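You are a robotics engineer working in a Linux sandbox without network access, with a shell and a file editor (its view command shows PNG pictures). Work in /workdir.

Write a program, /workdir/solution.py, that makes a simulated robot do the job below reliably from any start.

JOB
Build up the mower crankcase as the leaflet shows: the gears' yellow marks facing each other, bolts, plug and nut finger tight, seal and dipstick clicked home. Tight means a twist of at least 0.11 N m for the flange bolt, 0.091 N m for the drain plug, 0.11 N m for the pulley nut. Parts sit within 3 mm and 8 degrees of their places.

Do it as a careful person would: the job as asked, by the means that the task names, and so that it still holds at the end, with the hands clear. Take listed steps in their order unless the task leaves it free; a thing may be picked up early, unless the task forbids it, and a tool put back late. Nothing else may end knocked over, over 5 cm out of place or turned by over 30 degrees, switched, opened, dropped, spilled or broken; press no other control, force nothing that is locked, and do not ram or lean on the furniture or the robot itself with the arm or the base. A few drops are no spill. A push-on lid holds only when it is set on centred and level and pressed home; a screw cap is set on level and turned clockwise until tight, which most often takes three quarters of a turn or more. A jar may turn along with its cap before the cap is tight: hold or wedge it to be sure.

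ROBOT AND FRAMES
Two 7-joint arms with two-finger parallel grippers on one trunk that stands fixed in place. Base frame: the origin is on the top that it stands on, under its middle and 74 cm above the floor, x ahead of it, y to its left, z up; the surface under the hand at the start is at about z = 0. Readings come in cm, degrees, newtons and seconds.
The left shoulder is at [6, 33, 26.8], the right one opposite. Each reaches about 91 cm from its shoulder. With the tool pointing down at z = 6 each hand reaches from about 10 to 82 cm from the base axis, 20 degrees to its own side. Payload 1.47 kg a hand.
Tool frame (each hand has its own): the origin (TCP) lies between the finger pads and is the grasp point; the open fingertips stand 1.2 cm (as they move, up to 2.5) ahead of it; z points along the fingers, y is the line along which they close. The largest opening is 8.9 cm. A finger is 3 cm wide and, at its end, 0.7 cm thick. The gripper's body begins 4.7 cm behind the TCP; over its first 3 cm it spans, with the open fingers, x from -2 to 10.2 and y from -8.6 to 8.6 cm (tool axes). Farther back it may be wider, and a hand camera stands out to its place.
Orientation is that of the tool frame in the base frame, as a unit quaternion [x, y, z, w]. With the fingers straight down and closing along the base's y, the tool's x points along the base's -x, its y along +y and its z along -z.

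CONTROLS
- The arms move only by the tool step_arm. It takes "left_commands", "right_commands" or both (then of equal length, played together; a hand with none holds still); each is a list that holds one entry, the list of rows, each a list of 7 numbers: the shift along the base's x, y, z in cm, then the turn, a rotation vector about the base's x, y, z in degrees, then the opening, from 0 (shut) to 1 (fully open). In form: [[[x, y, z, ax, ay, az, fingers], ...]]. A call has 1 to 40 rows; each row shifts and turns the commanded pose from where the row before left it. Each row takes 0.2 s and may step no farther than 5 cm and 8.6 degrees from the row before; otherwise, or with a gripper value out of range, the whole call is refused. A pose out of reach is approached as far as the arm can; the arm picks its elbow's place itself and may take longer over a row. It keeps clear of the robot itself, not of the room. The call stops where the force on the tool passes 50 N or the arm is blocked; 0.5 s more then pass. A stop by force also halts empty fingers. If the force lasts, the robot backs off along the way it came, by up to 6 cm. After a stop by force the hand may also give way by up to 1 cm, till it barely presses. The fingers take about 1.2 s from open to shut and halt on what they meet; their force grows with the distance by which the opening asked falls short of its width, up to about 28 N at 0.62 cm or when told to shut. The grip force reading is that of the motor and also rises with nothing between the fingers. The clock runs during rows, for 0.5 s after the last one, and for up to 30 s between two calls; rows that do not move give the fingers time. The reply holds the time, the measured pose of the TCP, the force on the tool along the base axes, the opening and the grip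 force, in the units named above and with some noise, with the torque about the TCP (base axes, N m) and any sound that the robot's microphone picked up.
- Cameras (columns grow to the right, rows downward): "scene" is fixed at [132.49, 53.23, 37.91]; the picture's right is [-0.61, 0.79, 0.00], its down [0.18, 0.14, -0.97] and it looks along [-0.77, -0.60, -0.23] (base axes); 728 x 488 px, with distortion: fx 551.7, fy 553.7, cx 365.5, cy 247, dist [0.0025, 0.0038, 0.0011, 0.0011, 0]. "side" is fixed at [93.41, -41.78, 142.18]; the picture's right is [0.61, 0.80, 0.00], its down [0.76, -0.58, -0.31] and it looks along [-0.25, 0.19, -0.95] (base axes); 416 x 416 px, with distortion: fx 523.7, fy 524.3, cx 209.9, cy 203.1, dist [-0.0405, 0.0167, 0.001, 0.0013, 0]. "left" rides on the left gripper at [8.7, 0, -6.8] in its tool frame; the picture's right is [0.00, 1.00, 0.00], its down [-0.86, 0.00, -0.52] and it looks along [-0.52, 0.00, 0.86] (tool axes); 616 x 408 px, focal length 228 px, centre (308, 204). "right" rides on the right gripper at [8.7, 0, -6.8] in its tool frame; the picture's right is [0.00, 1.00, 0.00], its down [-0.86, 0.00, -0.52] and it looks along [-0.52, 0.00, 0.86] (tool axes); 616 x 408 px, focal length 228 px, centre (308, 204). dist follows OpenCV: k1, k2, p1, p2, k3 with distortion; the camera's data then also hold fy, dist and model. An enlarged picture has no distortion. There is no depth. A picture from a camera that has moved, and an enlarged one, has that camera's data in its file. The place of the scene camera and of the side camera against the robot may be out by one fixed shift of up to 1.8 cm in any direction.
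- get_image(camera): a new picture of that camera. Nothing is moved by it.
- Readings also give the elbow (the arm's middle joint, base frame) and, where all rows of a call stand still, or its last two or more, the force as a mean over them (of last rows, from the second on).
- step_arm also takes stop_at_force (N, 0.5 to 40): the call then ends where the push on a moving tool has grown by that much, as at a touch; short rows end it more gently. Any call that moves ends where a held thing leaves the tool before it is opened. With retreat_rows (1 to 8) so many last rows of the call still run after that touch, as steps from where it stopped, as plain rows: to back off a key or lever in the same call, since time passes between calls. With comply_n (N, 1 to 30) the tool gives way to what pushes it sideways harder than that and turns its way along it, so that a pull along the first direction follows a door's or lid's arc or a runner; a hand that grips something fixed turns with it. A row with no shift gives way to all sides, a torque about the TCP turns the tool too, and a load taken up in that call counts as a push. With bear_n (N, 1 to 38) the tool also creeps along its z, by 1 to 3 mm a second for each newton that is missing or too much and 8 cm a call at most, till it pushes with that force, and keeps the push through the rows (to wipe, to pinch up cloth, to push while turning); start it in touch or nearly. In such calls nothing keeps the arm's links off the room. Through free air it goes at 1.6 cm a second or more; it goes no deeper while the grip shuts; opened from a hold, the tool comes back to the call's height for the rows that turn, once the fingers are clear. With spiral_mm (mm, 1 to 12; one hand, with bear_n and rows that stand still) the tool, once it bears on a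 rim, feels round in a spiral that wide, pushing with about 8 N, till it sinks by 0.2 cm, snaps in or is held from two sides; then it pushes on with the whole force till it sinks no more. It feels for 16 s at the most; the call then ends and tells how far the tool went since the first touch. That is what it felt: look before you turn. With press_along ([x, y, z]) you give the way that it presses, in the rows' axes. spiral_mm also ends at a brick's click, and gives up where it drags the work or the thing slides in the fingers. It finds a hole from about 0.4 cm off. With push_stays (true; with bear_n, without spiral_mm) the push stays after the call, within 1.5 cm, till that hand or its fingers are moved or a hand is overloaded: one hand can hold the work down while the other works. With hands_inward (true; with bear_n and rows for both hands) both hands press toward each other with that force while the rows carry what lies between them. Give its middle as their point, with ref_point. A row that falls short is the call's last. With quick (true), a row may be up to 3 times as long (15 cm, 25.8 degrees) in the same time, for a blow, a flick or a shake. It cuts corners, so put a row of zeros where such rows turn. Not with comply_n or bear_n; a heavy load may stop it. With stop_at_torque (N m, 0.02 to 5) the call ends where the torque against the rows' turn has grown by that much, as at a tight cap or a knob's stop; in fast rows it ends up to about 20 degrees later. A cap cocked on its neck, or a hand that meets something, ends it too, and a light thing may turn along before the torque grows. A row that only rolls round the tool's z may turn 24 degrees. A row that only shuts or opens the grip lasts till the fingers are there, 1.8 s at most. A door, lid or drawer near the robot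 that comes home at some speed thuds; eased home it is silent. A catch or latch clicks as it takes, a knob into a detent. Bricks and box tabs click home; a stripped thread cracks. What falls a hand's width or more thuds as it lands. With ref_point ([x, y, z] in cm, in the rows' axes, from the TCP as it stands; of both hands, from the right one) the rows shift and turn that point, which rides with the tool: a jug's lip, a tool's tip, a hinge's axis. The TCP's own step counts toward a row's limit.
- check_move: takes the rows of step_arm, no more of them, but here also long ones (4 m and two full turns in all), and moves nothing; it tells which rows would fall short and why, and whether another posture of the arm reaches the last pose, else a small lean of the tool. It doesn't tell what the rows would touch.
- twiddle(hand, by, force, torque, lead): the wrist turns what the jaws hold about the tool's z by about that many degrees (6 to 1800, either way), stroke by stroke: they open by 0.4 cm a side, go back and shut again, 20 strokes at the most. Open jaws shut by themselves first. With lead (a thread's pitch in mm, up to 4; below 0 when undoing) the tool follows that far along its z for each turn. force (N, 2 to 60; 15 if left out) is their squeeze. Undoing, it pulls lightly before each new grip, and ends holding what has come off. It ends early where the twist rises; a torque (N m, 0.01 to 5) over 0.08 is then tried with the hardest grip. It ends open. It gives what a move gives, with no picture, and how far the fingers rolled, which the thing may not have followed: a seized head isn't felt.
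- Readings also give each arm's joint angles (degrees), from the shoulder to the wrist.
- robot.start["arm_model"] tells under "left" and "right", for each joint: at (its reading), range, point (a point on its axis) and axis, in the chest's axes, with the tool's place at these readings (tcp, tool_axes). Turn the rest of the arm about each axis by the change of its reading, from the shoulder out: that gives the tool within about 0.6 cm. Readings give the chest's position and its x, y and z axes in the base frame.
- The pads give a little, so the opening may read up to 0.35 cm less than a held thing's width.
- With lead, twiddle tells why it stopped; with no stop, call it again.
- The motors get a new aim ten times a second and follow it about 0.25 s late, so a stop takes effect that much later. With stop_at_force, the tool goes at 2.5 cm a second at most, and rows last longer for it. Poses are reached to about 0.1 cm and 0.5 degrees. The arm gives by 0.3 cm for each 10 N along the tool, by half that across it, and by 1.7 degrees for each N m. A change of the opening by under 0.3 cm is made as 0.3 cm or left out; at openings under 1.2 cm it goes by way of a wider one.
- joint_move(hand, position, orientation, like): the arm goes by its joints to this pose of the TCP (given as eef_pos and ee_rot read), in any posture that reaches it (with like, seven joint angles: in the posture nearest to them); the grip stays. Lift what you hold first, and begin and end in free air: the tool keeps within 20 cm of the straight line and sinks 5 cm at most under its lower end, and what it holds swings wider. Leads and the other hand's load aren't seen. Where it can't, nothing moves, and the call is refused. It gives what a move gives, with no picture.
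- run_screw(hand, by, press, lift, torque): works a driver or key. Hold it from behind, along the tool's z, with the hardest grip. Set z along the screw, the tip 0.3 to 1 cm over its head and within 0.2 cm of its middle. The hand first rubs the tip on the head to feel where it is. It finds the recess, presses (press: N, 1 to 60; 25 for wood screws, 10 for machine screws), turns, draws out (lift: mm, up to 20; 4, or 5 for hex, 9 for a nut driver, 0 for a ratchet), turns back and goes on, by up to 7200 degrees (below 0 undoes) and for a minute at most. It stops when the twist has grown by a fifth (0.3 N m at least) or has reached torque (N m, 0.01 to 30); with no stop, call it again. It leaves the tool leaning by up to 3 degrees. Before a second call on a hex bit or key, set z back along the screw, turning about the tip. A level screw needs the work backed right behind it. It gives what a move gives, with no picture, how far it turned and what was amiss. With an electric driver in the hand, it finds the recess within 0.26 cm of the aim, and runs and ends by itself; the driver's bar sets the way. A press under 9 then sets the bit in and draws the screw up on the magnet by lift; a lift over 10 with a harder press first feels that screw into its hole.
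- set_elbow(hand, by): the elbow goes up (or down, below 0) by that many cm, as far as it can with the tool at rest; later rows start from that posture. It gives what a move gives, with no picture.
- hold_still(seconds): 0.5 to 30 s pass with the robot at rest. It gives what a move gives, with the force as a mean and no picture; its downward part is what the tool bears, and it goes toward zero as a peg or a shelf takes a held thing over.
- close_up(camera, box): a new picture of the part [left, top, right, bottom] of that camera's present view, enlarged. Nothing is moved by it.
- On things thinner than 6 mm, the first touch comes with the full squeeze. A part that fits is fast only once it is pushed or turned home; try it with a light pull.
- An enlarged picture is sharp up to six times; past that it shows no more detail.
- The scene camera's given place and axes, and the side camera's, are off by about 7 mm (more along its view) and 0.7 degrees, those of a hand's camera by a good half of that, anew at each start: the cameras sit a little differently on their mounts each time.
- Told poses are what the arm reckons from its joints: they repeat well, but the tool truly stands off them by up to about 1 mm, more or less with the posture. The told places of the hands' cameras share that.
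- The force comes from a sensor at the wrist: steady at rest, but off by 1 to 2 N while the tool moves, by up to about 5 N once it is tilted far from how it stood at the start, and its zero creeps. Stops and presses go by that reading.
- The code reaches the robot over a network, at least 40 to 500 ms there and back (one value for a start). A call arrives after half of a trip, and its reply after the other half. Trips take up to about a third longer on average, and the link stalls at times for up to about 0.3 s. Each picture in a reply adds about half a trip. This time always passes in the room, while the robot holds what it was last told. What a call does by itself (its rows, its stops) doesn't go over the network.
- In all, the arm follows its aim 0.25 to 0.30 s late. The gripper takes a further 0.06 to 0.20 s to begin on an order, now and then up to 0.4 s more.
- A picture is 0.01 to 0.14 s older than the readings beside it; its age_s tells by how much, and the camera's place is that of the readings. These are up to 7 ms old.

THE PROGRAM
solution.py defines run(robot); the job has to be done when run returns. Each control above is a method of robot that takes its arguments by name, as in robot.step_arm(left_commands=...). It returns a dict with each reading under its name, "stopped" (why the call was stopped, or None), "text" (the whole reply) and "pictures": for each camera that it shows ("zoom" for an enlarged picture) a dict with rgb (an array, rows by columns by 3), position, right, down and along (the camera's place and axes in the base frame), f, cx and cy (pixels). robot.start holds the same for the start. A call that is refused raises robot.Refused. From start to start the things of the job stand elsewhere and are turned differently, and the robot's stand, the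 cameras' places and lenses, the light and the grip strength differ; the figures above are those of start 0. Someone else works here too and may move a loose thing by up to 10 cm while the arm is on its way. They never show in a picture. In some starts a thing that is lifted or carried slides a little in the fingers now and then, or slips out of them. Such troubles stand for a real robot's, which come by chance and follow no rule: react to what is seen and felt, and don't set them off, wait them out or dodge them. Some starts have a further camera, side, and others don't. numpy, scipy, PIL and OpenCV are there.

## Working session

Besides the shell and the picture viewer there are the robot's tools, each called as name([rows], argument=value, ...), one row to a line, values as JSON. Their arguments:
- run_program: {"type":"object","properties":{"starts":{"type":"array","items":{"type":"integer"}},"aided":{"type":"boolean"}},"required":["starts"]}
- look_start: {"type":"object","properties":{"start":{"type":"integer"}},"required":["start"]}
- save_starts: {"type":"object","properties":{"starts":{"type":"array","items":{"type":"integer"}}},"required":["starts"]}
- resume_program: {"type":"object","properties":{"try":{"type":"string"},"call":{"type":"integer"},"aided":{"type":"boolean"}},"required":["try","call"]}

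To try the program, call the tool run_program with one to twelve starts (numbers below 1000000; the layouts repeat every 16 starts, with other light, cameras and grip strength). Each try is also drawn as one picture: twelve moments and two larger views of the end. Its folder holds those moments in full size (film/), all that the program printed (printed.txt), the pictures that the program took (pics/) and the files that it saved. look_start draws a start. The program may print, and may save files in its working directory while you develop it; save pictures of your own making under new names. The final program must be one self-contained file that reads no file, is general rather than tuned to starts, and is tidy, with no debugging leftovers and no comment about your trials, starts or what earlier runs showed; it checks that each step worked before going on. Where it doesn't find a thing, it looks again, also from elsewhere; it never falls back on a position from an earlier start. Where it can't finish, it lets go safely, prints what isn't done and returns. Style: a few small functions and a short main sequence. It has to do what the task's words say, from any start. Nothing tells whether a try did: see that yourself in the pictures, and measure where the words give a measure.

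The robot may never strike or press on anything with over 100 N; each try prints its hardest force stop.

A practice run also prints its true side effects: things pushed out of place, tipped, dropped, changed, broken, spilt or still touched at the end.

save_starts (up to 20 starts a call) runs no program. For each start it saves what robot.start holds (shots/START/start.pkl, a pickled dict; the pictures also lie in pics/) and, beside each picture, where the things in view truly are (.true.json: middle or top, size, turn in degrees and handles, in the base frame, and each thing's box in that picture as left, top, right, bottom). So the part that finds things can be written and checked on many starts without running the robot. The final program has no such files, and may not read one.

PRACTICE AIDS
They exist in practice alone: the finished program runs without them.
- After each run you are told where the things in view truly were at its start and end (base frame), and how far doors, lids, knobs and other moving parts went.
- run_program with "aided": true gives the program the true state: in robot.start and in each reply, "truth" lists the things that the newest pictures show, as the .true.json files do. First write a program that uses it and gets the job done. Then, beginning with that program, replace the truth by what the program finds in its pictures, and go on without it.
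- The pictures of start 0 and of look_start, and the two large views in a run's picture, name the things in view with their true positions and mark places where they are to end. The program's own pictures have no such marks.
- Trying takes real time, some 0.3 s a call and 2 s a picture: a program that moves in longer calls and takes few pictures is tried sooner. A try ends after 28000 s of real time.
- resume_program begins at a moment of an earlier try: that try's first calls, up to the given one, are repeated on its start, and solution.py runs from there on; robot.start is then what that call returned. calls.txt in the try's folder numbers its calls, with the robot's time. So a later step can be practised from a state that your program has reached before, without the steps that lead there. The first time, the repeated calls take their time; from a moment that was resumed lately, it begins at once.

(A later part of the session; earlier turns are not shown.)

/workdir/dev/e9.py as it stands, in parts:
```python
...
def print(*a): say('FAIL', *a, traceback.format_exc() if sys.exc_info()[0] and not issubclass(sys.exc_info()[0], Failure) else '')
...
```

```bash
cd /workdir && python3 - <<'E'
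import cv2,numpy as np
ims=[]
for run,n,pts in (('030_start99','737',[(212,66),(391,350)]),('030_start96','612',[(211,67),(388,350)])):
    im=cv2.imread(f'runs/{run}/pics/{n}_zoom.png'); s=im.shape[1]/620
    for x,y in pts:
        x,y=int(x*s),int(y*s); r=int(34*s); ims.append(cv2.resize(im[max(y-r,0):y+r,x-r:x+r],(450,450),interpolation=cv2.INTER_CUBIC))
print(im.shape)
cv2.imwrite('/tmp/m.png',np.hstack(ims))
E
grep -h -A12 "take_gasket<deliver" runs/021_start3/out.txt runs/023_start37/out.txt | head -0; python3 dev/log.py 023_start37 8 -v -f | cut -c1-170 | sed -n 8,60p; cat dev/lib.py | head -60
```

```text
(408, 616, 3)
 #558 t=834 r [6]  feel<take_gasket p=[41.48 -37.61 3.53] f=[-0.1 -0.2 -0.9] g=0.93 j=[-33. 24. 1. 113.] w=1356 
 #559 t=836 r [5] take_gasket<deliver p=[41.46 -37.6 3.38] f=[-0.3 0.1 0.] g=0.38 j=[-33. 24. 1. 112.] w=1363 
 #560 t=839 r [13] go<go p=[41.44 -38.4 8.1] f=[-1.3 0.4 -1.1] g=0.16 j=[-46. 44. 3. 108.] w=1373 
 #564 t=849 r [16]  feel<lay_gasket p=[49.56 -10.8 12.15] f=[-0.8 0.3 -0.9] g=0.16 j=[-4. 32. 1. 113.] w=1384 
 fit gasket v122 watch s=0.76 d=[0.01 -0.12 -0.08 0.73 0.36 -0.24] -> [49.55 -0.16 11.47 3.24 89.79 0.28]
 #568 t=854 r [4] {'stop_at_force': 4} feel<lay_gasket p=[49.44 -10.65 11.79] f=[-0.9 0. -0.7] g=0.16 j=[-4. 33. 1. 112.] w=1392 
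 fit gasket v123 watch s=0.77 d=[-0.02 -0. 0.01 -0.01 0.03 -0.] -> [49.46 0.02 11.2 2.66 89.79 0.31]
 #570 t=857 r [10] {'stop_at_force': 4} feel<lay_gasket p=[49.46 -10.76 10.57] f=[0. -0.1 0.6] g=0.19 j=[-4. 35. 1. 111.] w=1405 
 #571 t=858 r [1] grip<release p=[49.44 -10.76 10.54] f=[-0.8 0.1 -0.6] g=0.26 j=[-4. 35. 1. 111.] w=1411 
 #572 t=859 r [3] go<go p=[49.43 -14.76 10.64] f=[-1.4 0.2 -1.1] g=0.48 j=[-7. 36. -1. 111.] w=1414 
 fit gasket v124 examine s=0.61 d=[0.12 0.11 -0.16 -0.18 3.33 -0.15] -> [49.63 0.07 9.32 3.34 2.98 -0.05]
 EXAMINE gasket (([0.15, 0.07, 0.69, 6.29, 178. , -0.24]), 0.73, 'misfit', 5.76, True)
 PRESS (15,)
 #584 t=876 r [1] grip<press p=[49.48 -0.04 32.05] f=[-0.7 0.2 -0.4] g=1.28 j=[35. 14. 2. -112.] w=1427 
 #588 t=884 r [16]  feel<press p=[43.47 -4.05 13.89] f=[-0.4 -0.1 -0.3] g=1.28 j=[39. 7. -2. 7.] w=1433 
 #589 t=888 r [16] {'stop_at_force': 15} push<press p=[43.41 -4.03 12.33] f=[-1.5 -1.2 8.4] g=1.28 j=[39. 8. -1. 8.] w=1439 
 #590 t=890 r [4] go<go p=[43.43 -3.96 12.83] f=[-0.4 -0.1 -0.2] g=1.28 j=[39. 8. -1. 8.] w=1443 
 #591 t=891 r [6] go<go p=[43.37 -3.98 21.25] f=[-0.5 0.6 -0.2] g=1.28 j=[39. 2. -1. 8.] w=1444 
 #592 t=892 l [1] grip<press p=[43.96 47.99 30.02] f=[0.2 -0.6 0.2] g=1.28 j=[-21. -14. -1. -22.] w=1445 
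 #597 t=904 l [16]  feel<press p=[55.57 3.93 13.86] f=[0.1 -0.6 0.1] g=1.28 j=[29. 25. 1. 31.] w=1453 
 #598 t=908 l [16] {'stop_at_force': 15} push<press p=[55.49 3.91 12.2] f=[-2.8 1.5 7.3] g=1.28 j=[30. 26. 1. 31.] w=1463 
 #599 t=909 l [3] go<go p=[55.54 3.9 12.67] f=[0.3 -0.7 0.4] g=1.28 j=[30. 26. 1. 31.] w=1467 
 #600 t=911 l [6] go<go p=[55.55 3.9 21.12] f=[0.1 -0.8 0.1] g=1.28 j=[29. 21. 1. 31.] w=1468 
 PRESSED True
 fit gasket v126 examine s=0.76 d=[0.16 0.03 -0.09 0.03 0.63 -0.19] -> [49.67 -0.01 9.39 0.63 -2.71 -0.09]
 EXAMINE gasket (([0.16, 0.03, -0.09, 0.63, -2.82, -0.19]), 0.76, 'misfit', 0.58, True)
"""dev: loads src/*.py into one namespace and adds drawing helpers"""
import glob, os, sys, pickle, json, time
from util import *
for _f in sorted(glob.glob('/workdir/src/[a-y]_*.py')):
    exec(compile(open(_f).read(), _f, 'exec'))
def told(p):
    R=np.array([p['right'],p['down'],p['along']]).T
    u,_,v=np.linalg.svd(R)
    return frame(p['position'],u@v)
def draw(view,items,scale=2,gamma=.8,box=None):
    im=cv2.resize((255*(view.rgb[...,::-1]/255.)**gamma).astype('u1'),None,fx=scale,fy=scale,interpolation=cv2.INTER_CUBIC)
    for k,(shape,pose) in enumerate(items):
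        pts,px,n=view.trace(shape,pose)
        if not len(px): continue
        c=view.contrast(px[:,None],n)[:,0]
        for p,cc in zip(px,c):
            cv2.circle(im,tuple(np.int32(((p+.5)*scale-.5)*8)),8,(0,255,0) if cc>.35 else (0,0,255),-1,cv2.LINE_AA,3)
    if box is not None:
        x0,y0,x1,y1=[int(max(b,0)*scale) for b in box]; im=im[y0:y1,x0:x1]
    return im
def show(pose): return np.r_[pose[:3,3],tilt(pose),heading(pose[:3,2]),heading(pose[:3,0])].round(3)
def crisp(shape,pose,views):
    c=[]
    for v in views:
        pts,px,n=v.trace(shape,pose)
        if len(px): c.append(v.contrast(px[:,None],n)[:,0]**2)
    return np.concatenate(c).mean() if c else 0
def refine(make,g,cases,spread,keys=None,span=.06,rounds=2,n=7,searches=0):
    """cases: list of [views,pose]; scans each dimension"""
    for it in range(rounds):
        S=make(g)
        for c in cases: c[1]=fit(S,c[1],c[0],spread,searches=searches)[0]
        for k in keys or g:
            vals=g[k]+np.linspace(-span,span,n)
            sc=np.array([np.mean([crisp(S,T,v) for v,T in cases]) for S in (make({**g,k:x}) for x in vals)])
            i=int(np.argmax(sc)); x=vals[i]
            if 0<i<n-1: x+=(vals[1]-vals[0])*.5*(sc[i+1]-sc[i-1])/(2*sc[i]-sc[i-1]-sc[i+1]+1e-12)
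            g[k]=round(float(x),3)
        span*=.6
    return g
def truth(st):
    T={}
    for f in glob.glob(f'/workdir/shots/{st}/pics/*.true.json'):
        for t in json.load(open(f))['things']: T[(t['name'],tuple(t['centre']))]=t
    return list(T.values())
def case_y(st): return [t for t in truth(st) if 'gasket' in t['name']][0]['centre'][1]+27.5
def calibrated(log,c,tags=('cal','case')):
    """views with calibrated poses; view.case is the case pose for that hand"""
    V=[]
    for p in log:
        tool=frame(p['pos'],p['R']); v=View(p,tool@CAMERA); v.tool=tool; v.tag=p['tag']; v.hand=p['hand']; V.append(v)
    for hand in ('left','right'):
        cal=[v for v in V if v.hand==hand and v.tag in tags]
        cal=[v for v in cal if fit(CASE,shift(49.5,c),[v],(.8,.8,.8,.5,.5,.5),searches=2)[1]>.6]
        if len(cal)>=2: m,K,e=calibrate([(v.tool,v) for v in cal],shift(49.5,c))
        else: m,K,e=CAMERA,shift(49.5,c),-1
        for v in V:
            if v.hand==hand: v.pose=v.tool@m; v.case=K; v.mount=m; v.err=e
    return V
def survey(st): return calibrated(pickle.load(open(f'/workdir/data/survey{st}.pkl','rb')),case_y(st))
```

View /tmp/m.png

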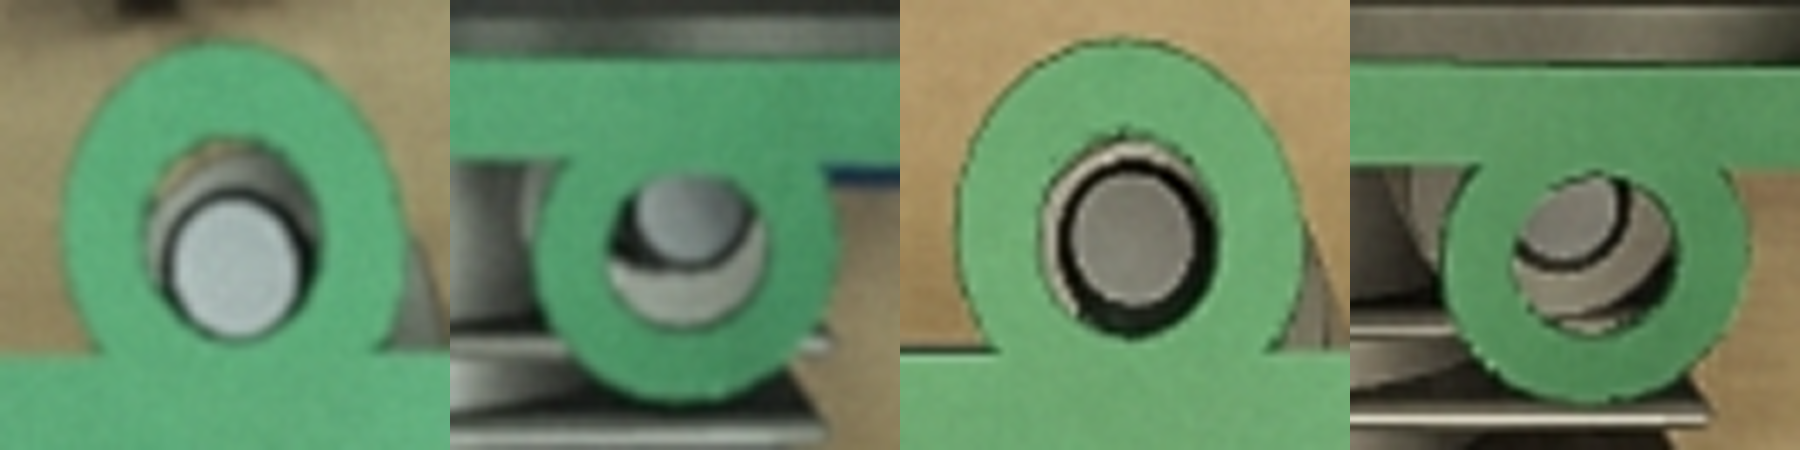

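```bash
cd /workdir && wc -l src/*.py && cat src/i_gasket.py
```

```text
    81 src/a_geometry.py
   228 src/b_vision.py
   158 src/c_models.py
   274 src/d_search.py
   319 src/e_hand.py
   199 src/f_bench.py
   123 src/g_grasps.py
   262 src/h_handling.py
    78 src/i_gasket.py
   232 src/j_building.py
    94 src/z_main.py
  2048 total


# ---------------------------------------------------------------- the gasket, which may only be held by its faces

HOOK_PITCH, HOOK_GAP = 36, 1.0


def edge_grip(end, roll, pitch=0, gap=0.2):
    """The tool, in the gasket's frame, with its lower pad at the lower edge of an end band."""
    return (turn(Z, end) @ shift(y=-8.77) @ turn(X, -90 - pitch)
            @ shift(0, -gap / 2, 0.45 - fingertip(gap)) @ turn(Z, roll))


def take_gasket(bench, seat):
    """Slides one finger under an end of the gasket that stands free, shuts on its faces and lifts it level."""
    thing, options = bench.find(GASKET), []
    relief = bench.relief(thing)
    for hand, end, roll in itertools.product(bench.hands, (0, 180), (0, 180)):
        hooked = thing.pose @ edge_grip(end, roll, HOOK_PITCH, HOOK_GAP)
        room = relief.leeway(shift(z=0.15) @ hooked, gripper(HOOK_GAP))
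        cost = min(strain(hand, shift(z=1) @ pose @ edge_grip(end, roll)) for pose in seat.poses(hand.case))
        if room >= 0.2:
            options.append((cost + strain(hand, hooked) - room - 0.2 * hooked[0, 0], hand, end, roll))
    cost, hand, end, roll = min(options, key=lambda option: option[0], default=(np.inf, None, 0, 0))
    if cost == np.inf:
        raise Failure('no finger gets under the gasket')
    inward = (thing.pose @ turn(Z, end))[:3, 1] * [1, 1, 0]
    hand.grip(HOOK_GAP)
    bench.bring(hand, shift(*3 * Z - 1.5 * inward) @ thing.pose @ edge_grip(end, roll, HOOK_PITCH, HOOK_GAP))
    confirm(hand, thing)
    hooked = thing.pose @ edge_grip(end, roll, HOOK_PITCH, HOOK_GAP)
    hand.feel(shift(*0.4 * Z - 1.2 * inward) @ hooked)
    hand.feel(shift(*-0.2 * Z - 1.2 * inward) @ hooked, 0.1, 3)
    higher = hand.pose[2, 3] + 0.07 - hooked[2, 3]
    hand.feel(shift(*higher * Z + (0.1 - 1.4 * higher) * inward) @ hooked, 0.3)
    hand.opening = 0
    hand.rows([np.r_[-0.07 * Z, 0, 0, 0]] * 3 + [np.zeros(6)] * 2)
    hand.go(shift(z=6) @ thing.pose @ edge_grip(end, roll), 0.4)
    if hand.gap < 0.08:
        raise Failure('the fingers missed the gasket')
    hand.load, hand.source = Thing(GASKET, inv(edge_grip(end, roll))), thing.pose
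    bench.loose.remove(thing)
    return hand


def greenness(pose, view):
    """The share of the gasket's band that looks green if it lies at this pose."""
    band = carry(pose, dotted(rounded_box(5.06, 8.41, 2.5, 0.2), 0.3)[:, :3])
    return view.sample(np.float32(colours(view)['green']), view.project(band[view.shows(band)])[None]).mean()


def watch(hand, watcher):
    """Finds how the gasket lies in the fingers with the other hand's camera."""
    tool = watcher.case @ inv(hand.case) @ hand.pose
    view = watcher.look(carry(tool, hand.load.points), 1.5)
    fits = [fit(GASKET.shape, tool @ hand.load.pose, [view], (size, .05, size, 1, 6 * size, .5), tool, 2)
            for size in (0.15, 0.4, 0.8)]
    pose, score = max(fits, key=lambda found: found[1] + greenness(found[0], view))
    if score > 0.35 and greenness(pose, view) > 0.6:
        hand.load = Thing(GASKET, inv(tool) @ pose, score)


def lay_gasket(bench, hand, seat):
    """Sets the gasket on the dowels, its far end on the rim, and draws the lower finger out."""
    watcher = bench.other(hand)
    pose = min(seat.poses(hand.case), key=lambda pose: strain(hand, shift(z=1) @ pose @ inv(hand.load.pose)))
    tool = pose @ inv(hand.load.pose)
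    pose = shift(z=0.47) @ nudge(pose, np.r_[0, 0, 0, 2.5 * np.cross(Z, tool[:3, 2])])
    bench.bring(hand, shift(z=seat.top + 1.5 - RIM) @ tool)
    seat.served = True
    hand.feel(shift(z=1.6) @ pose @ inv(hand.load.pose))
    watcher.travel(downward(carry(bench.case, (-7, 0, 28)), 180, 15), bench.relief())
    for height in (1.3, 0):
        watch(hand, watcher)
        hand.feel(shift(z=height) @ pose @ inv(hand.load.pose), 0.15, 4)
    release(hand, 0.35)
    hand.back_off(4)
    bench.park(watcher)
```

```bash
cd /workdir && cat src/e_hand.py
```

```text
# ---------------------------------------------------------------- hands and the room they need

FULL_GAP = 8.88


class Failure(Exception):
    """A step did not work; the message tells what was seen or felt."""


class Slip(Failure):
    """A part has left the fingers on its way."""


class Refusal(Failure):
    """The robot has refused a call."""


class OutOfSight(Failure):
    """No camera can be brought to see a place."""


def fingertip(gap):
    """How far the fingertips stand ahead of the TCP at this opening."""
    return 5.5 * np.sqrt(1 - ((gap - 1.79) / 11) ** 2) - 3.0


def skin(x, y, z, spacing):
    """Points on the faces of the box with these ranges."""
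    axes = [np.linspace(low, high, int(np.ceil(abs(high - low) / spacing)) + 1) for low, high in (x, y, z)]
    grid = np.stack(np.meshgrid(*axes, indexing='ij'), -1)
    outer = np.ones(grid.shape[:3], bool)
    outer[1:-1, 1:-1, 1:-1] = False
    return grid[outer]


PAD = np.vstack([skin((-1.25, 1.25), (0, 0.7), (-0.3, 0), 0.3), skin((-1.55, 1.55), (0, 0.7), (-3.9, -0.3), 0.35)])
FINGER = [PAD, skin((-0.9, 0.9), (0.7, 1.15), (-3.9, -0.9), 0.5), skin((-1.5, 1.5), (0.1, 1.7), (-5.2, -3.9), 0.6),
          skin((-1.5, 1.5), (0.1, 3.4), (-6.0, -5.2), 0.7), skin((-1.0, 1.0), (0.1, 4.4), (-8.0, -6.0), 0.8)]
BODY = np.vstack([skin((-2.3, 3.6), (-5.3, 5.3), (-8, -4.6), 0.8), skin((-6, 5), (-5.3, 5.3), (-28, -7.8), 1.5),
                  skin((7.5, 12), (-2.6, 2.6), (-11, -5.8), 1.0)])


def fingers(gap):
    """The pieces of both fingers, as points in the tool's frame."""
    return [(piece + [0, gap / 2, fingertip(gap)]) * [1, side, 1] for side in (1, -1) for piece in FINGER]


def gripper(*gaps):
    return np.vstack([BODY, *(piece for gap in gaps for piece in fingers(gap))])


class Relief:
    """Height of whatever stands at each spot round the case."""
    CELL, CORNER = 0.1, np.array([-45, -75])

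    def __init__(self, case):
        self.to_case = inv(case)
        x, y = np.mgrid[:800, :1500] * self.CELL + self.CORNER[:, None, None]
        self.height = np.clip((LEAFLET_FRONT + 1 - case[0, 3] - x) * 2.5, 0, 30) * (np.abs(y + case[1, 3]) < 28)
        self.height = self.height.astype('f4')
        for box in FITTINGS + CASE_BOXES[2:3]:
            self.add(box_corners(*box))
        self.add(rounded_box(5.42, 8.77, 2.87, RIM))
        self.add(rounded_box(4.7, 8.05, 2.15, 6.0), replace=True)
        self.add(box_corners(-3, CRANK[1], 2, 0.7, 7.0))
        for centre, steps in [*[(hole, [(1.1, RIM)]) for hole in BOLT_HOLES + DOWEL_HOLES],
                              (CRANK, [(3.2, 7.0), *CRANK_STEPS]), (GOVERNOR_PIN, [(0.8, 7.6), (0.3, 10.25)])]:
            for radius, top in steps:
                self.add(ring(radius, top, *centre))

    def add(self, points, replace=False):
        """Raises the convex hull of the points (in the case's frame) to the highest of them."""
        cells = np.int32((points[:, 1::-1] - self.CORNER[::-1]) / self.CELL + 0.5)
        (left, top), (right, bottom) = cells.min(0).clip(0), cells.max(0).clip(0) + 1
        height = self.height[top:bottom, left:right]
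        inside = cv2.fillConvexPoly(np.zeros(height.shape, 'u1'), cv2.convexHull(cells - np.int32([left, top])), 1) > 0
        height[inside] = np.maximum(height[inside] * (not replace), points[:, 2].max())

    def with_parts(self, things):
        """A copy in which these things stand too."""
        relief = copy.copy(self)
        relief.height = self.height.copy()
        for thing in things:
            for piece in thing.part.pieces:
                relief.add(carry(self.to_case @ thing.pose, piece))
        return relief

    def above(self, points):
        """How high each of the points (in the base frame) is above what stands there."""
        x, y, z = np.moveaxis(carry(self.to_case, points) - [*self.CORNER, 0], -1, 0)
        return z - self.height[np.int32(x / self.CELL + 0.5).clip(0, 799), np.int32(y / self.CELL + 0.5).clip(0, 1499)]

    def clearance(self, pose, points):
        return self.above(carry(pose, points)).min()

    def leeway(self, pose, points):
        """How far, up to 0.8, the points at this pose may stray sideways and stay clear; below 0 if they touch."""
        free, points = -1, carry(pose, points)
        for reach in (0, 0.1, 0.2, 0.35, 0.55, 0.8):
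            if any(self.above(points + reach * way).min() < 0.05 for way in (X, Y, -X, -Y)):
                break
            free = reach
        return free

    def hidden(self, thing, eye):
        """The share of the thing's upper half that cannot be seen from eye."""
        tops = thing.points[thing.points[:, 2] > thing.middle[2]][::3]
        return (self.above(np.linspace(tops, eye[None], 60)[3:]) < 0).any(0).mean()

    def grown(self, margin):
        """A copy in which everything is wider by this margin, or narrower if it is below 0."""
        relief, kernel = copy.copy(self), np.ones((2 * round(abs(margin) / self.CELL) + 1,) * 2)
        relief.height = (cv2.dilate if margin > 0 else cv2.erode)(self.height, kernel)
        return relief


def downward(position, yaw, pitch=0.0):
    """Tool pose with the fingers down; at yaw 0 the camera is on the robot's side."""
    return shift(*position) @ turn(Z, yaw) @ turn(Y, 180 + pitch)


def strides(start, goal, pace):
    """Equal rows, of pace cm at most, that lead from one pose to the other."""
    step = offset(start, goal)
    count = int(max(norm(step[:3]) / pace, norm(step[3:]) / 8)) + 1
    return [step / count] * count


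class Hand:
    """One arm with its gripper and camera."""

    def __init__(self, robot, name, readings):
        self.robot, self.name, self.readings = robot, name, readings
        self.side = 1 if name == 'left' else -1
        self.model = {key: np.array(value) for key, value in robot.start['arm_model'][name].items()}
        self.aim, self.opening = self.pose, FULL_GAP
        self.camera, self.case, self.wood = CAMERA, None, None
        self.load, self.source, self.snapped = None, None, False

    @property
    def pose(self):
        return frame(self.reading('eef_pos'), Rotation.from_quat(self.reading('ee_rot')).as_matrix())

    @property
    def gap(self):
        return float(self.reading('finger_gap'))

    @property
    def held(self):
        """The pose of the held part."""
        return self.pose @ self.load.pose

    def outward(self, point):
        """The level direction from the shoulder to a point."""
        return unit((point - self.model['point'][0]) * [1, 1, 0])

    def reading(self, key):
        return np.array(self.readings[f'{self.name}_{key}'])

    def call(self, control, **arguments):
        try:
            reply = getattr(self.robot, control)(**arguments)
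        except self.robot.Refused as refusal:
            raise Refusal(refusal) from refusal
        self.readings.update(reply)
        self.snapped |= 'snap' in reply['text']
        if self.load and 'left the tool' in (reply['stopped'] or ''):
            name, self.load, self.aim = self.load.part.name, None, self.pose
            raise Slip(f'the {name} slipped out of the fingers')
        return reply

    def forward(self, joints):
        """The tool's pose, and a point and the axis of each joint, at these joint angles."""
        chain, points, axes = shift(*self.robot.start['chest position']), [], []
        for point, axis, angle in zip(self.model['point'], self.model['axis'], joints - self.model['at']):
            points.append(carry(chain, point))
            axes.append(chain[:3, :3] @ axis)
            spin = turn(unit(axis), angle)
            chain = chain @ shift(*(point - spin[:3, :3] @ point)) @ spin
        return chain @ frame(self.model['tcp'], self.model['tool_axes'].T), np.array(points), np.array(axes)

    def joints_for(self, pose):
        """Joint angles that reach the pose with the elbow high and off the leaflet, or None."""
        bearing = heading(pose[:2, 3] - 20 * pose[:2, 2] - self.model['point'][0, :2])
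        joints = np.array([-self.side * bearing, 20, 0, 85, 0, 75, 0])
        joints[6] = self.side * wrap(heading(self.forward(joints)[0][:3, 1]) - heading(pose[:3, 1])) * -1
        for _ in range(25):
            reached, points, axes = self.forward(joints)
            error = offset(reached, pose) * [1, 1, 1, 0.35, 0.35, 0.35]
            if np.abs(error).max() < 0.03:
                joints[6] = wrap(joints[6])
                fits = joints[1] < (58.5 if joints[0] > -8 else 75) and joints[3] > 28 and abs(joints[6]) < 168
                return joints if fits and -90 < joints[5] < 170 and abs(joints[4]) < 165 else None
            slopes = np.vstack([np.cross(axes, reached[:3, 3] - points).T, 20 * axes.T]) * [1, 1, 0, 1, 1, 1, 1]
            step = np.degrees(slopes.T @ np.linalg.solve(slopes @ slopes.T + np.eye(6), error))
            joints = joints + step / max(1, np.abs(step).max() / 25)
        return None

    def points(self):
        """The gripper and what it holds, as points in the tool's frame."""
        return np.vstack([gripper(self.gap), *([self.load.points] if self.load else [])])

    def rows(self, rows, **options):
        """Plays rows of shifts and turns; tells why the call stopped, if it did."""
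        for first in range(0, len(rows), 40):
            commands = [[*map(float, row), float(self.opening / FULL_GAP)] for row in rows[first:first + 40]]
            stopped = self.call('step_arm', **{f'{self.name}_commands': [commands]}, **options)['stopped']
            if stopped or 'bear_n' in options:
                self.aim = self.pose
                return stopped
            for row in commands:
                self.aim = nudge(self.aim, row[:6])
        return None

    def move(self, goal, pace=4.0, rest=1, **options):
        """Straight to the goal, pace cm a row; tells why the call stopped, if it did."""
        return self.rows(strides(self.aim, goal, pace) + [np.zeros(6)] * rest, **options)

    def go(self, goal, pace=4.0, rest=1):
        stopped = self.move(goal, pace, rest)
        if 'left the tool' in (stopped or ''):
            stopped = self.move(goal, pace, rest)
        if stopped:
            raise Failure(f'the {self.name} arm stopped: {stopped}')

    def feel(self, goal, pace=0.45, force=6):
        """Slowly to the goal or to the first touch; tells how far from the goal it ended."""
        self.aim = self.pose
        self.move(goal, pace, stop_at_force=force)
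        return norm(offset(self.pose, goal)[:3])

    def sink(self, distance, force=6):
        """Straight down by this far, or until it pushes with this force."""
        self.feel(shift(z=-distance) @ self.pose, 0.2, force)

    def push(self, distance, force):
        """Down by this far with up to this force, allowing for the arm, which gives way upwards and outwards."""
        outward, self.aim = self.outward(self.pose[:3, 3]), self.pose
        legs = distance * Z + force * (0.03 * Z + 0.007 * outward), force * (0.04 * Z + 0.014 * outward)
        rows = [row for leg in legs for row in strides(shift(*leg), shift(), 0.15)]
        self.rows(rows + [np.zeros(6)], **({'stop_at_force': force} if force <= 40 else {}))

    def rise(self, distance, pace=1.5):
        self.go(shift(z=distance) @ self.aim, pace, rest=0)

    def twist(self, degrees):
        """Turns the held part about its own axis."""
        self.go(self.aim @ self.load.pose @ turn(Z, degrees) @ inv(self.load.pose))

    def grip(self, opening):
        self.opening = float(np.clip(opening, 0, FULL_GAP))
        if self.rows([np.zeros(6)]):
            self.rows([np.zeros(6)])

    def back_off(self, distance):
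        self.go(self.aim @ shift(z=-distance), 1.5, rest=0)

    def swing(self, goal, joints):
        """To the goal by the joints or, where that is refused, straight."""
        quaternion = Rotation.from_matrix(goal[:3, :3]).as_quat()
        try:
            stopped = self.call('joint_move', hand=self.name, position=goal[:3, 3].tolist(),
                                orientation=quaternion.tolist(), like=joints.tolist())['stopped']
            self.aim = self.pose if stopped else goal
        except Refusal:
            stopped = self.move(goal, rest=0)
        if stopped:
            raise Failure(f'the {self.name} arm stopped: {stopped}')

    def raised(self, pose, level, relief):
        """The pose lifted to this level, aslant if it is else out of reach, and the joints for it; or None."""
        for slant in (0, 0.3, 0.6):
            step = max(level - pose[2, 3], 0) * (Z - slant * self.outward(pose[:3, 3]))
            joints = self.joints_for(shift(*step) @ pose)
            way = (shift(*share * step) @ pose for share in np.linspace(0, 1, 12) if slant)
            if joints is not None and all(relief.clearance(at, self.points()) > 0 for at in way):
                return shift(*step) @ pose, joints
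        return None

    def travel(self, goal, relief):
        """To the goal through free air: up as far as needed, across, and down."""
        points, now, relief = self.points(), self.aim, relief.grown(0.8)
        ends = [(now, self.reading('joint angles')), (goal, self.joints_for(goal))]
        for level in np.arange(min(now[2, 3], goal[2, 3]), 45, 2.0) if ends[1][1] is not None else ():
            ends = [self.raised(pose, level, relief) or last for pose, last in zip((now, goal), ends)]
            (start, first), (end, last) = ends
            sweep = np.abs(last - first).max()
            postures = np.linspace(first, last, int(sweep / 110) + 2)
            stops = [start, *(self.forward(joints)[0] for joints in postures[1:-1]), end]
            arcs = (self.forward(joints)[0] for joints in np.linspace(first, last, 40))
            chords = (nudge(a, share * offset(a, b))
                      for a, b in zip(stops, stops[1:]) for share in np.linspace(0, 1, 20))
            if all(relief.clearance(pose, points) > 1.0 for pose in itertools.chain(arcs, chords)):
                if start[2, 3] > now[2, 3] + 0.05:
                    self.go(start, rest=0)
                for stop, joints in zip(stops[1:], postures[1:]):
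                    self.swing(stop, joints) if sweep > 20 else self.go(stop, rest=0)
                return self.go(goal)
        raise Failure(f'the {self.name} arm finds no free way')

    def look(self, points=None, margin=0.6):
        """A picture from this hand, enlarged round the points (base frame) if any are given."""
        pose = self.pose @ self.camera
        if points is None:
            view = View(self.call('get_image', camera=self.name)['pictures'][self.name], pose)
        else:
            whole = self.robot.start['pictures'][self.name]
            local, size = carry(inv(pose), points), np.array(whole['rgb'].shape[1::-1])
            pixels = [whole['cx'], whole['cy']] + whole['f'] * local[:, :2] / local[:, 2:].clip(1)
            half = np.maximum(np.ptp(pixels, axis=0) / 2 + margin * whole['f'] / local[:, 2].min(), size / 12)
            middle = np.clip((pixels.min(0) + pixels.max(0)) / 2, size / 12, size * 11 / 12)
            box = np.int32(np.clip([middle - half, middle + half], 0, size)).ravel().tolist()
            view = View(self.call('close_up', camera=self.name, box=box)['pictures']['zoom'], pose)
        for piece in fingers(self.gap):
            view.blind |= view.silhouette(carry(self.pose, piece), 2)
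        view.wood, view.case = self.wood, self.case
        return view
```

```bash
cd /workdir && cat src/h_handling.py
```

```text
# ---------------------------------------------------------------- picking, passing on, laying down

def measure(hand):
    """Finds how the held part now lies in the fingers."""
    part, tool = hand.load.part, hand.pose
    view = hand.look(carry(tool, hand.load.points), 0.9)
    pose, pads = hand.held, tool @ shift(z=fingertip(hand.gap) - 0.4)
    if part.period == 60:
        pose = orient(part, fit(part.shape, pose, [view], (.1, .05, .15, 1, 3, 3), pads)[0], [view])
    near = fit(part.shape, pose, [view], (.08, .05, .15, 1.5, 3, 3), pads)
    far = fit(part.shape, pose, [view], (.25, .1, .5, 4, 10, 6), pads, searches=2)
    pose, score = far if far[1] > near[1] + 0.04 else near
    if score < 0.3:
        raise Failure(f'the {part.name} is not seen in the fingers')
    hand.load = Thing(part, inv(tool) @ (orient(part, pose, [view]) if part.flat else pose), score)


def close_on(hand, thing, width):
    """Shuts the fingers; the rubber seal is only pinched, so that it stays round."""
    hand.grip(width - 0.4 if thing.part is SEAL else 0)
    gap = hand.gap
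    if not max(0.85 * width - 0.35, 0.08) < gap < 1.17 * width + 0.3:
        hand.grip(gap + 1)
        raise Failure(f'the fingers closed to {gap:.2f} cm on the {thing.part.name}')
    hand.load, hand.source = Thing(thing.part, inv(hand.pose) @ thing.pose), thing.pose


def release(hand, spare=0.7):
    hand.load = None
    hand.grip(hand.gap + spare)


def confirm(hand, thing):
    """A last look at a thing that is about to be taken; it may have been moved."""
    view = hand.look(thing.points, 1.2)
    pose, score = fit(thing.part.shape, thing.pose, [view], (.12, .12, .03, .5, .5, 1.5))
    if score < 0.35 or norm(offset(thing.pose, pose)[:3]) > 0.5:
        raise Failure(f'the {thing.part.name} is not where it was seen')
    thing.pose = pose


def reach_for(hand, thing, grasp):
    if hand.feel(thing.pose @ grasp.tool) > 0.25:
        raise Failure(f'the fingers met something on the way to the {thing.part.name}')


def pick(bench, thing, hand, grasp, opening):
    """Takes a loose thing and lifts it; the try counts as a setback until the thing is seen in the fingers."""
    bench.tried.append(thing.pose @ grasp.tool)
    hand.grip(opening)
    bench.bring(hand, thing.pose @ grasp.tool @ shift(z=-3.5))
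    if bench.relief(thing).hidden(thing, (hand.pose @ hand.camera)[:3, 3]) < 0.35:
        confirm(hand, thing)
    reach_for(hand, thing, grasp)
    if thing.flush:
        hand.sink(0.6, 5)
    close_on(hand, thing, grasp.width)
    bench.loose = [other for other in bench.loose
                   if other is not thing and (other.part is not thing.part or thing.part.count > 1)]
    hand.go(shift(z=4) @ hand.aim, 0.8)
    measure(hand)
    bench.tried.pop()
    return hand


def taking(giver, part, outward):
    """The best grasp by the top, the camera outward, on a part that the giver holds by its stem."""
    def cost(grasp):
        x, y, z = carry(inv(giver) @ part.pose @ grasp.tool, np.vstack(fingers(grasp.width)[::len(FINGER)])).T
        room = np.max([abs(x) - 1.55, STEMS[part.part][0] / 2 - abs(y), z - 2.5], 0).min()
        return grasp.cost + 10 * (max(0.25 - room, 0) + (room < 0)) - 5 * (part.pose @ grasp.tool)[:3, 0] @ outward
    return min(top_grasps(part.part), key=cost)


def meeting(bench, giver, taker):
    """Where to pass a part held by its stem, both hands leaning alike: the giver's pose and the taker's outside."""
    relief, lean = bench.relief().grown(1), (180 - tilt(giver.load.pose)) / 2
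    outward = turn(X, taker.side * -lean)[:3, 1] * taker.side
    leaning = turn(X, -giver.side * lean) @ downward((0, 0, 0), -90 * giver.side)
    for y, z, x in itertools.product((20, 26, -20, -26), (9, 12, 15, 18, 22, 27, 32), (0, -5, 5)):
        pose = shift(*carry(bench.case, (x, y * giver.side, z))) @ leaning
        part = Thing(giver.load.part, pose @ giver.load.pose)
        stand = part.pose @ taking(pose, part, outward).tool
        if all(relief.clearance(at, gripper(3)) > 2 and strain(hand, at) < 0.7
               for hand, at in ((giver, pose), (taker, stand), (taker, stand @ shift(z=-10)))):
            return pose, outward
    raise Failure('the hands find no place to meet')


def pass_on(bench, giver):
    """The other hand takes the part by its top; gives that hand."""
    taker, part = bench.other(giver), giver.load.part
    if part is DOWEL and giver.load.pose[0, 2] > 0.5:
        giver.load.pose = giver.load.pose @ part.flip
    pose, outward = meeting(bench, giver, taker)
    bench.bring(giver, pose)
    thing = Thing(part, giver.held)
    grasp = taking(giver.pose, thing, outward)
    taker.grip(grasp.width + 2)
    taker.travel(thing.pose @ grasp.tool @ shift(z=-10), bench.relief())
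    measure(giver)
    thing.pose = taker.case @ inv(giver.case) @ giver.held
    taker.go(thing.pose @ grasp.tool @ shift(z=-3), 2)
    view, pads = taker.look(thing.points, 1.2), taker.case @ inv(giver.case) @ giver.pose
    for piece in fingers(giver.gap)[::len(FINGER)]:
        view.blind |= view.silhouette(carry(pads, piece), 2) & ~view.silhouette(thing.points[-len(thing.points) // 2:])
    for spread in ((.15, .15, .15, 1, 3, 1), (.1, .1, .1, 2, 2, 2)):
        about = frame(thing.middle, pads[:3, :3])
        thing.pose = fit(part.shape, orient(part, thing.pose, [view]), [view], spread, about)[0]
    grasp = taking(pads, thing, outward)
    taker.go(thing.pose @ grasp.tool @ shift(z=-2), 1, rest=0)
    reach_for(taker, thing, grasp)
    close_on(taker, thing, grasp.width)
    taker.source = giver.source
    release(giver, 1.8)
    giver.back_off(9)
    taker.back_off(3)
    measure(taker)
    return taker


LEANS = [downward((0, 0, 0), 0, pitch) @ turn(X, roll) for pitch, roll in
         [(0, 0), (20, 0), (-20, 0), (35, 0), (-35, 0), (50, 0), (-50, 0), (66, 0), (0, 40), (0, -40)]]


def resting_place(bench, hand):
    """A tool pose that lays the held part where both hands reach it, else where it came from.

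    It is to stand upright if it can, else to lie with its top towards the robot.
    """
    part, relief, points, ways = hand.load.part, bench.relief().grown(1), hand.points(), []
    lies = part in PINS and (tilt(hand.load.pose) < 160 or part in (BOLT, DIPSTICK, PLUG))
    for yaw, lean in itertools.product(range(0, 360, 30), LEANS):
        tool = turn(Z, yaw) @ lean
        pose = tool @ hand.load.pose
        cost = 180 - tilt(tool) + 0.2 * abs(wrap(heading(pose[:3, 2]) - 180)) if lies else slant(pose)
        step = [*-carry(pose, part.middle)[:2], BOARD + 0.03 - carry(tool, points)[:, 2].min()]
        fall = step[2] + carry(pose, part.points)[:, 2].min() - BOARD
        ways.append((cost + 10 * fall + 0.1 * abs(wrap(yaw - 180)), shift(*step) @ tool))
    around = np.vstack([ring(share * (part.shape.size / 2 + 0.5), BOARD)[::10] for share in (0.3, 0.65, 1)])
    spots = [carry(bench.case, (x, y * side, 0)) * [1, 1, 0]
             for x in np.arange(-10, 11, 2.5) for y in np.arange(17, 38, 2.5) for side in (1, -1)]
    spots.sort(key=lambda spot: 9 * (abs(relief.above(around + spot)) > 0.1).sum() + norm(spot - 47 * X)
               + 0.4 * abs(spot[1] - hand.aim[1, 3]))
    for (_, tool), spot in itertools.product(sorted(ways, key=lambda way: way[0]), spots[:25]):
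        pose = shift(*spot) @ tool
        if relief.clearance(pose, points) > 0 and strain(hand, pose) < 0.8 and part is not COVER:
            return pose
    return hand.source @ inv(hand.load.pose)


def lay_down(bench, hand):
    pose = resting_place(bench, hand)
    bench.bring(hand, shift(z=2) @ pose)
    hand.feel(shift(z=-0.2) @ pose, 0.25)
    thing = Thing(hand.load.part, hand.held)
    release(hand, 1.5)
    thing.pose = shift(z=-bench.relief().above(thing.points).min()) @ thing.pose
    bench.loose.append(thing)
    hand.rise(5)


def stances(bench, thing):
    """Poses of the shut fingers just behind a thing, each with the way to push and how far off its middle that is."""
    lowest, top = thing.span
    leaning = np.cross(Z, unit((thing.middle - bench.case[:3, 3]) * [1, 1, 0]))
    for angle, yaw, lean, height, aside in itertools.product(
            range(0, 360, 15), range(0, 360, 90), (0, 15, 30), {lowest, max(lowest, BOARD)}, (0, -0.7, 0.7, -1.4, 1.4)):
        track = shift(*thing.middle[:2]) @ turn(Z, angle)
        tool = turn(Z, -angle) @ turn(leaning, lean) @ downward((0, 0, 0), angle + yaw)
        tips = carry(tool, np.vstack(fingers(0)))
        bottom = tips[:, 2].min()
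        step = np.array([0, aside - tips[tips[:, 2] < bottom + 0.9, 1].mean(), height + 0.2 - bottom])
        tips, points = (tips + step)[tips[:, 2] + step[2] < top], carry(inv(track), thing.points)
        left, right = np.percentile(tips[:, 1], (0, 100)) if len(tips) else (0, 0)
        outside = np.abs(points[:, 1] - (left + right) / 2) - (right - left) / 2
        if (points[outside < -0.3, 2] > height + 0.5).any():
            step[0] = points[outside < 0.3, 0].min() - tips[:, 0].max() - 0.35
            yield track @ shift(*step) @ tool, track[:3, 0], max(left, -right, 0)


def shoves(bench, thing, grasps):
    """Ways to push a thing, but off nothing, to where more of the grasps have room: cost, hand, start and end."""
    relief, shut, middle, options = bench.relief(thing), gripper(0), thing.middle, []
    narrow, wide = relief.grown(-0.3), relief.grown(0.2)
    tries = np.array([carry(shift(*middle) @ turn(Z, RANDOM.normal(0, 20)) @ shift(*-middle) @ thing.pose @ grasp.tool,
                            gripper(grasp.width + 0.7)[::5]) for grasp in RANDOM.choice(grasps, 300)])

    @functools.cache
    def chance(x, y):
        return np.sqrt((wide.above(tries + (x, y, 0)).min(1) > 0).mean())

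    for start, way, lever in stances(bench, thing):
        room, ends = relief.leeway(start, shut), []
        for far in np.arange(0, 5.1, 0.5) if room >= 0 else ():
            end, ahead = shift(*(far + 0.35) * way) @ start, middle + (far + 0.8) * way
            if (relief.clearance(end, shut) < 0.05 or narrow.above(thing.points + far * way).min() < -0.3
                    or way[0] > 0.01 and (not on_board(bench.case, ahead) or thing.on_case)):
                break
            ends.append((0.1 * far - 12 * chance(*np.round(2 * far * way[:2]) / 2), end))
        if ends[2:]:
            cost, end = min(ends[2:], key=lambda option: option[0])
            cost += 12 * chance(0, 0) + lever + 0.12 / (room + 0.04) + 0.01 * (180 - tilt(start))
            options.append((cost + bench.setbacks(start), start, end))
    return [(cost + max(strain(hand, start), strain(hand, end)), hand, start, end)
            for cost, start, end in sorted(options, key=lambda option: option[0])[:60] for hand in bench.hands]


def shove(bench, thing, hand, start, end):
    bench.tried.append(start)
    hand.grip(0)
    bench.bring(hand, shift(z=3) @ start)
    if hand.feel(start) < 0.25:
        hand.feel(end, 0.25)
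        thing.pose = shift(*0.7 * (hand.pose - start)[:3, 3] * [1, 1, 0]) @ thing.pose
    hand.rise(4)


def hand_over(bench, *how):
    return pass_on(bench, pick(bench, *how))


def lay_aside(bench, *how):
    lay_down(bench, pick(bench, *how))


def ways_to_get(bench, seat, thing):
    """What can be done next to get the thing to its seat, as cost, action and arguments; detours only if need be."""
    part, ways = thing.part, []
    if tilt(thing.pose) < 48:
        options = pick_options(bench, thing, (corner_grasps if thing.flush else top_grasps)(part))
        ways = [(cost + placing(bench, hand, seat, grasp)[0] - 2.5, pick, thing, hand, grasp, opening)
                for cost, hand, grasp, opening in options[:160 // len(seat.yaws)]]
    elif part in STEMS:
        takers = [hand for hand in bench.hands
                  if any(placing(bench, hand, seat, grasp)[0] < np.inf for grasp in list(top_grasps(part))[::12])]
        ways = [(cost, hand_over, thing, hand, *how) for cost, hand, *how
                in pick_options(bench, thing, stem_grasps(thing)) if bench.other(hand) in takers]
    grasps = list(loose_grasps(thing)) if all(way[0] > 2.5 for way in ways) else []
    for grasp in grasps if part not in PINS else ():
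        grasp.cost += 0.03 * min(slant(lean @ inv(grasp.tool)) for lean in LEANS)
    ways += [(cost + 1.5, lay_aside, thing, *how) for cost, *how in pick_options(bench, thing, grasps)]
    if all(way[0] > 4.5 for way in ways):
        ways += [(cost + 3.5, lay_aside, other, *how) for other in bench.loose if other.crowds(thing)
                 for cost, *how in pick_options(bench, other, loose_grasps(other))]
        if grasps and part is not COVER:
            ways += [(cost + 5.5, shove, thing, *how) for cost, *how in shoves(bench, thing, grasps)]
    return ways


def fetch(bench, seat):
    """Picks a part for the seat; gives the hand that holds it by its top, or None if things had to be moved first."""
    thing = bench.find(seat.part)
    if thing.part in REVERSIBLE and tilt(thing.pose) > 90:
        thing.pose = thing.pose @ thing.part.flip
    cost, action, *how = min(ways_to_get(bench, seat, thing), key=lambda way: way[0], default=(np.inf, None))
    if cost == np.inf:
        bench.tried.append(thing.pose)
        raise Failure(f'the fingers have no room at the {thing.part.name}')
    return action(bench, *how)
```

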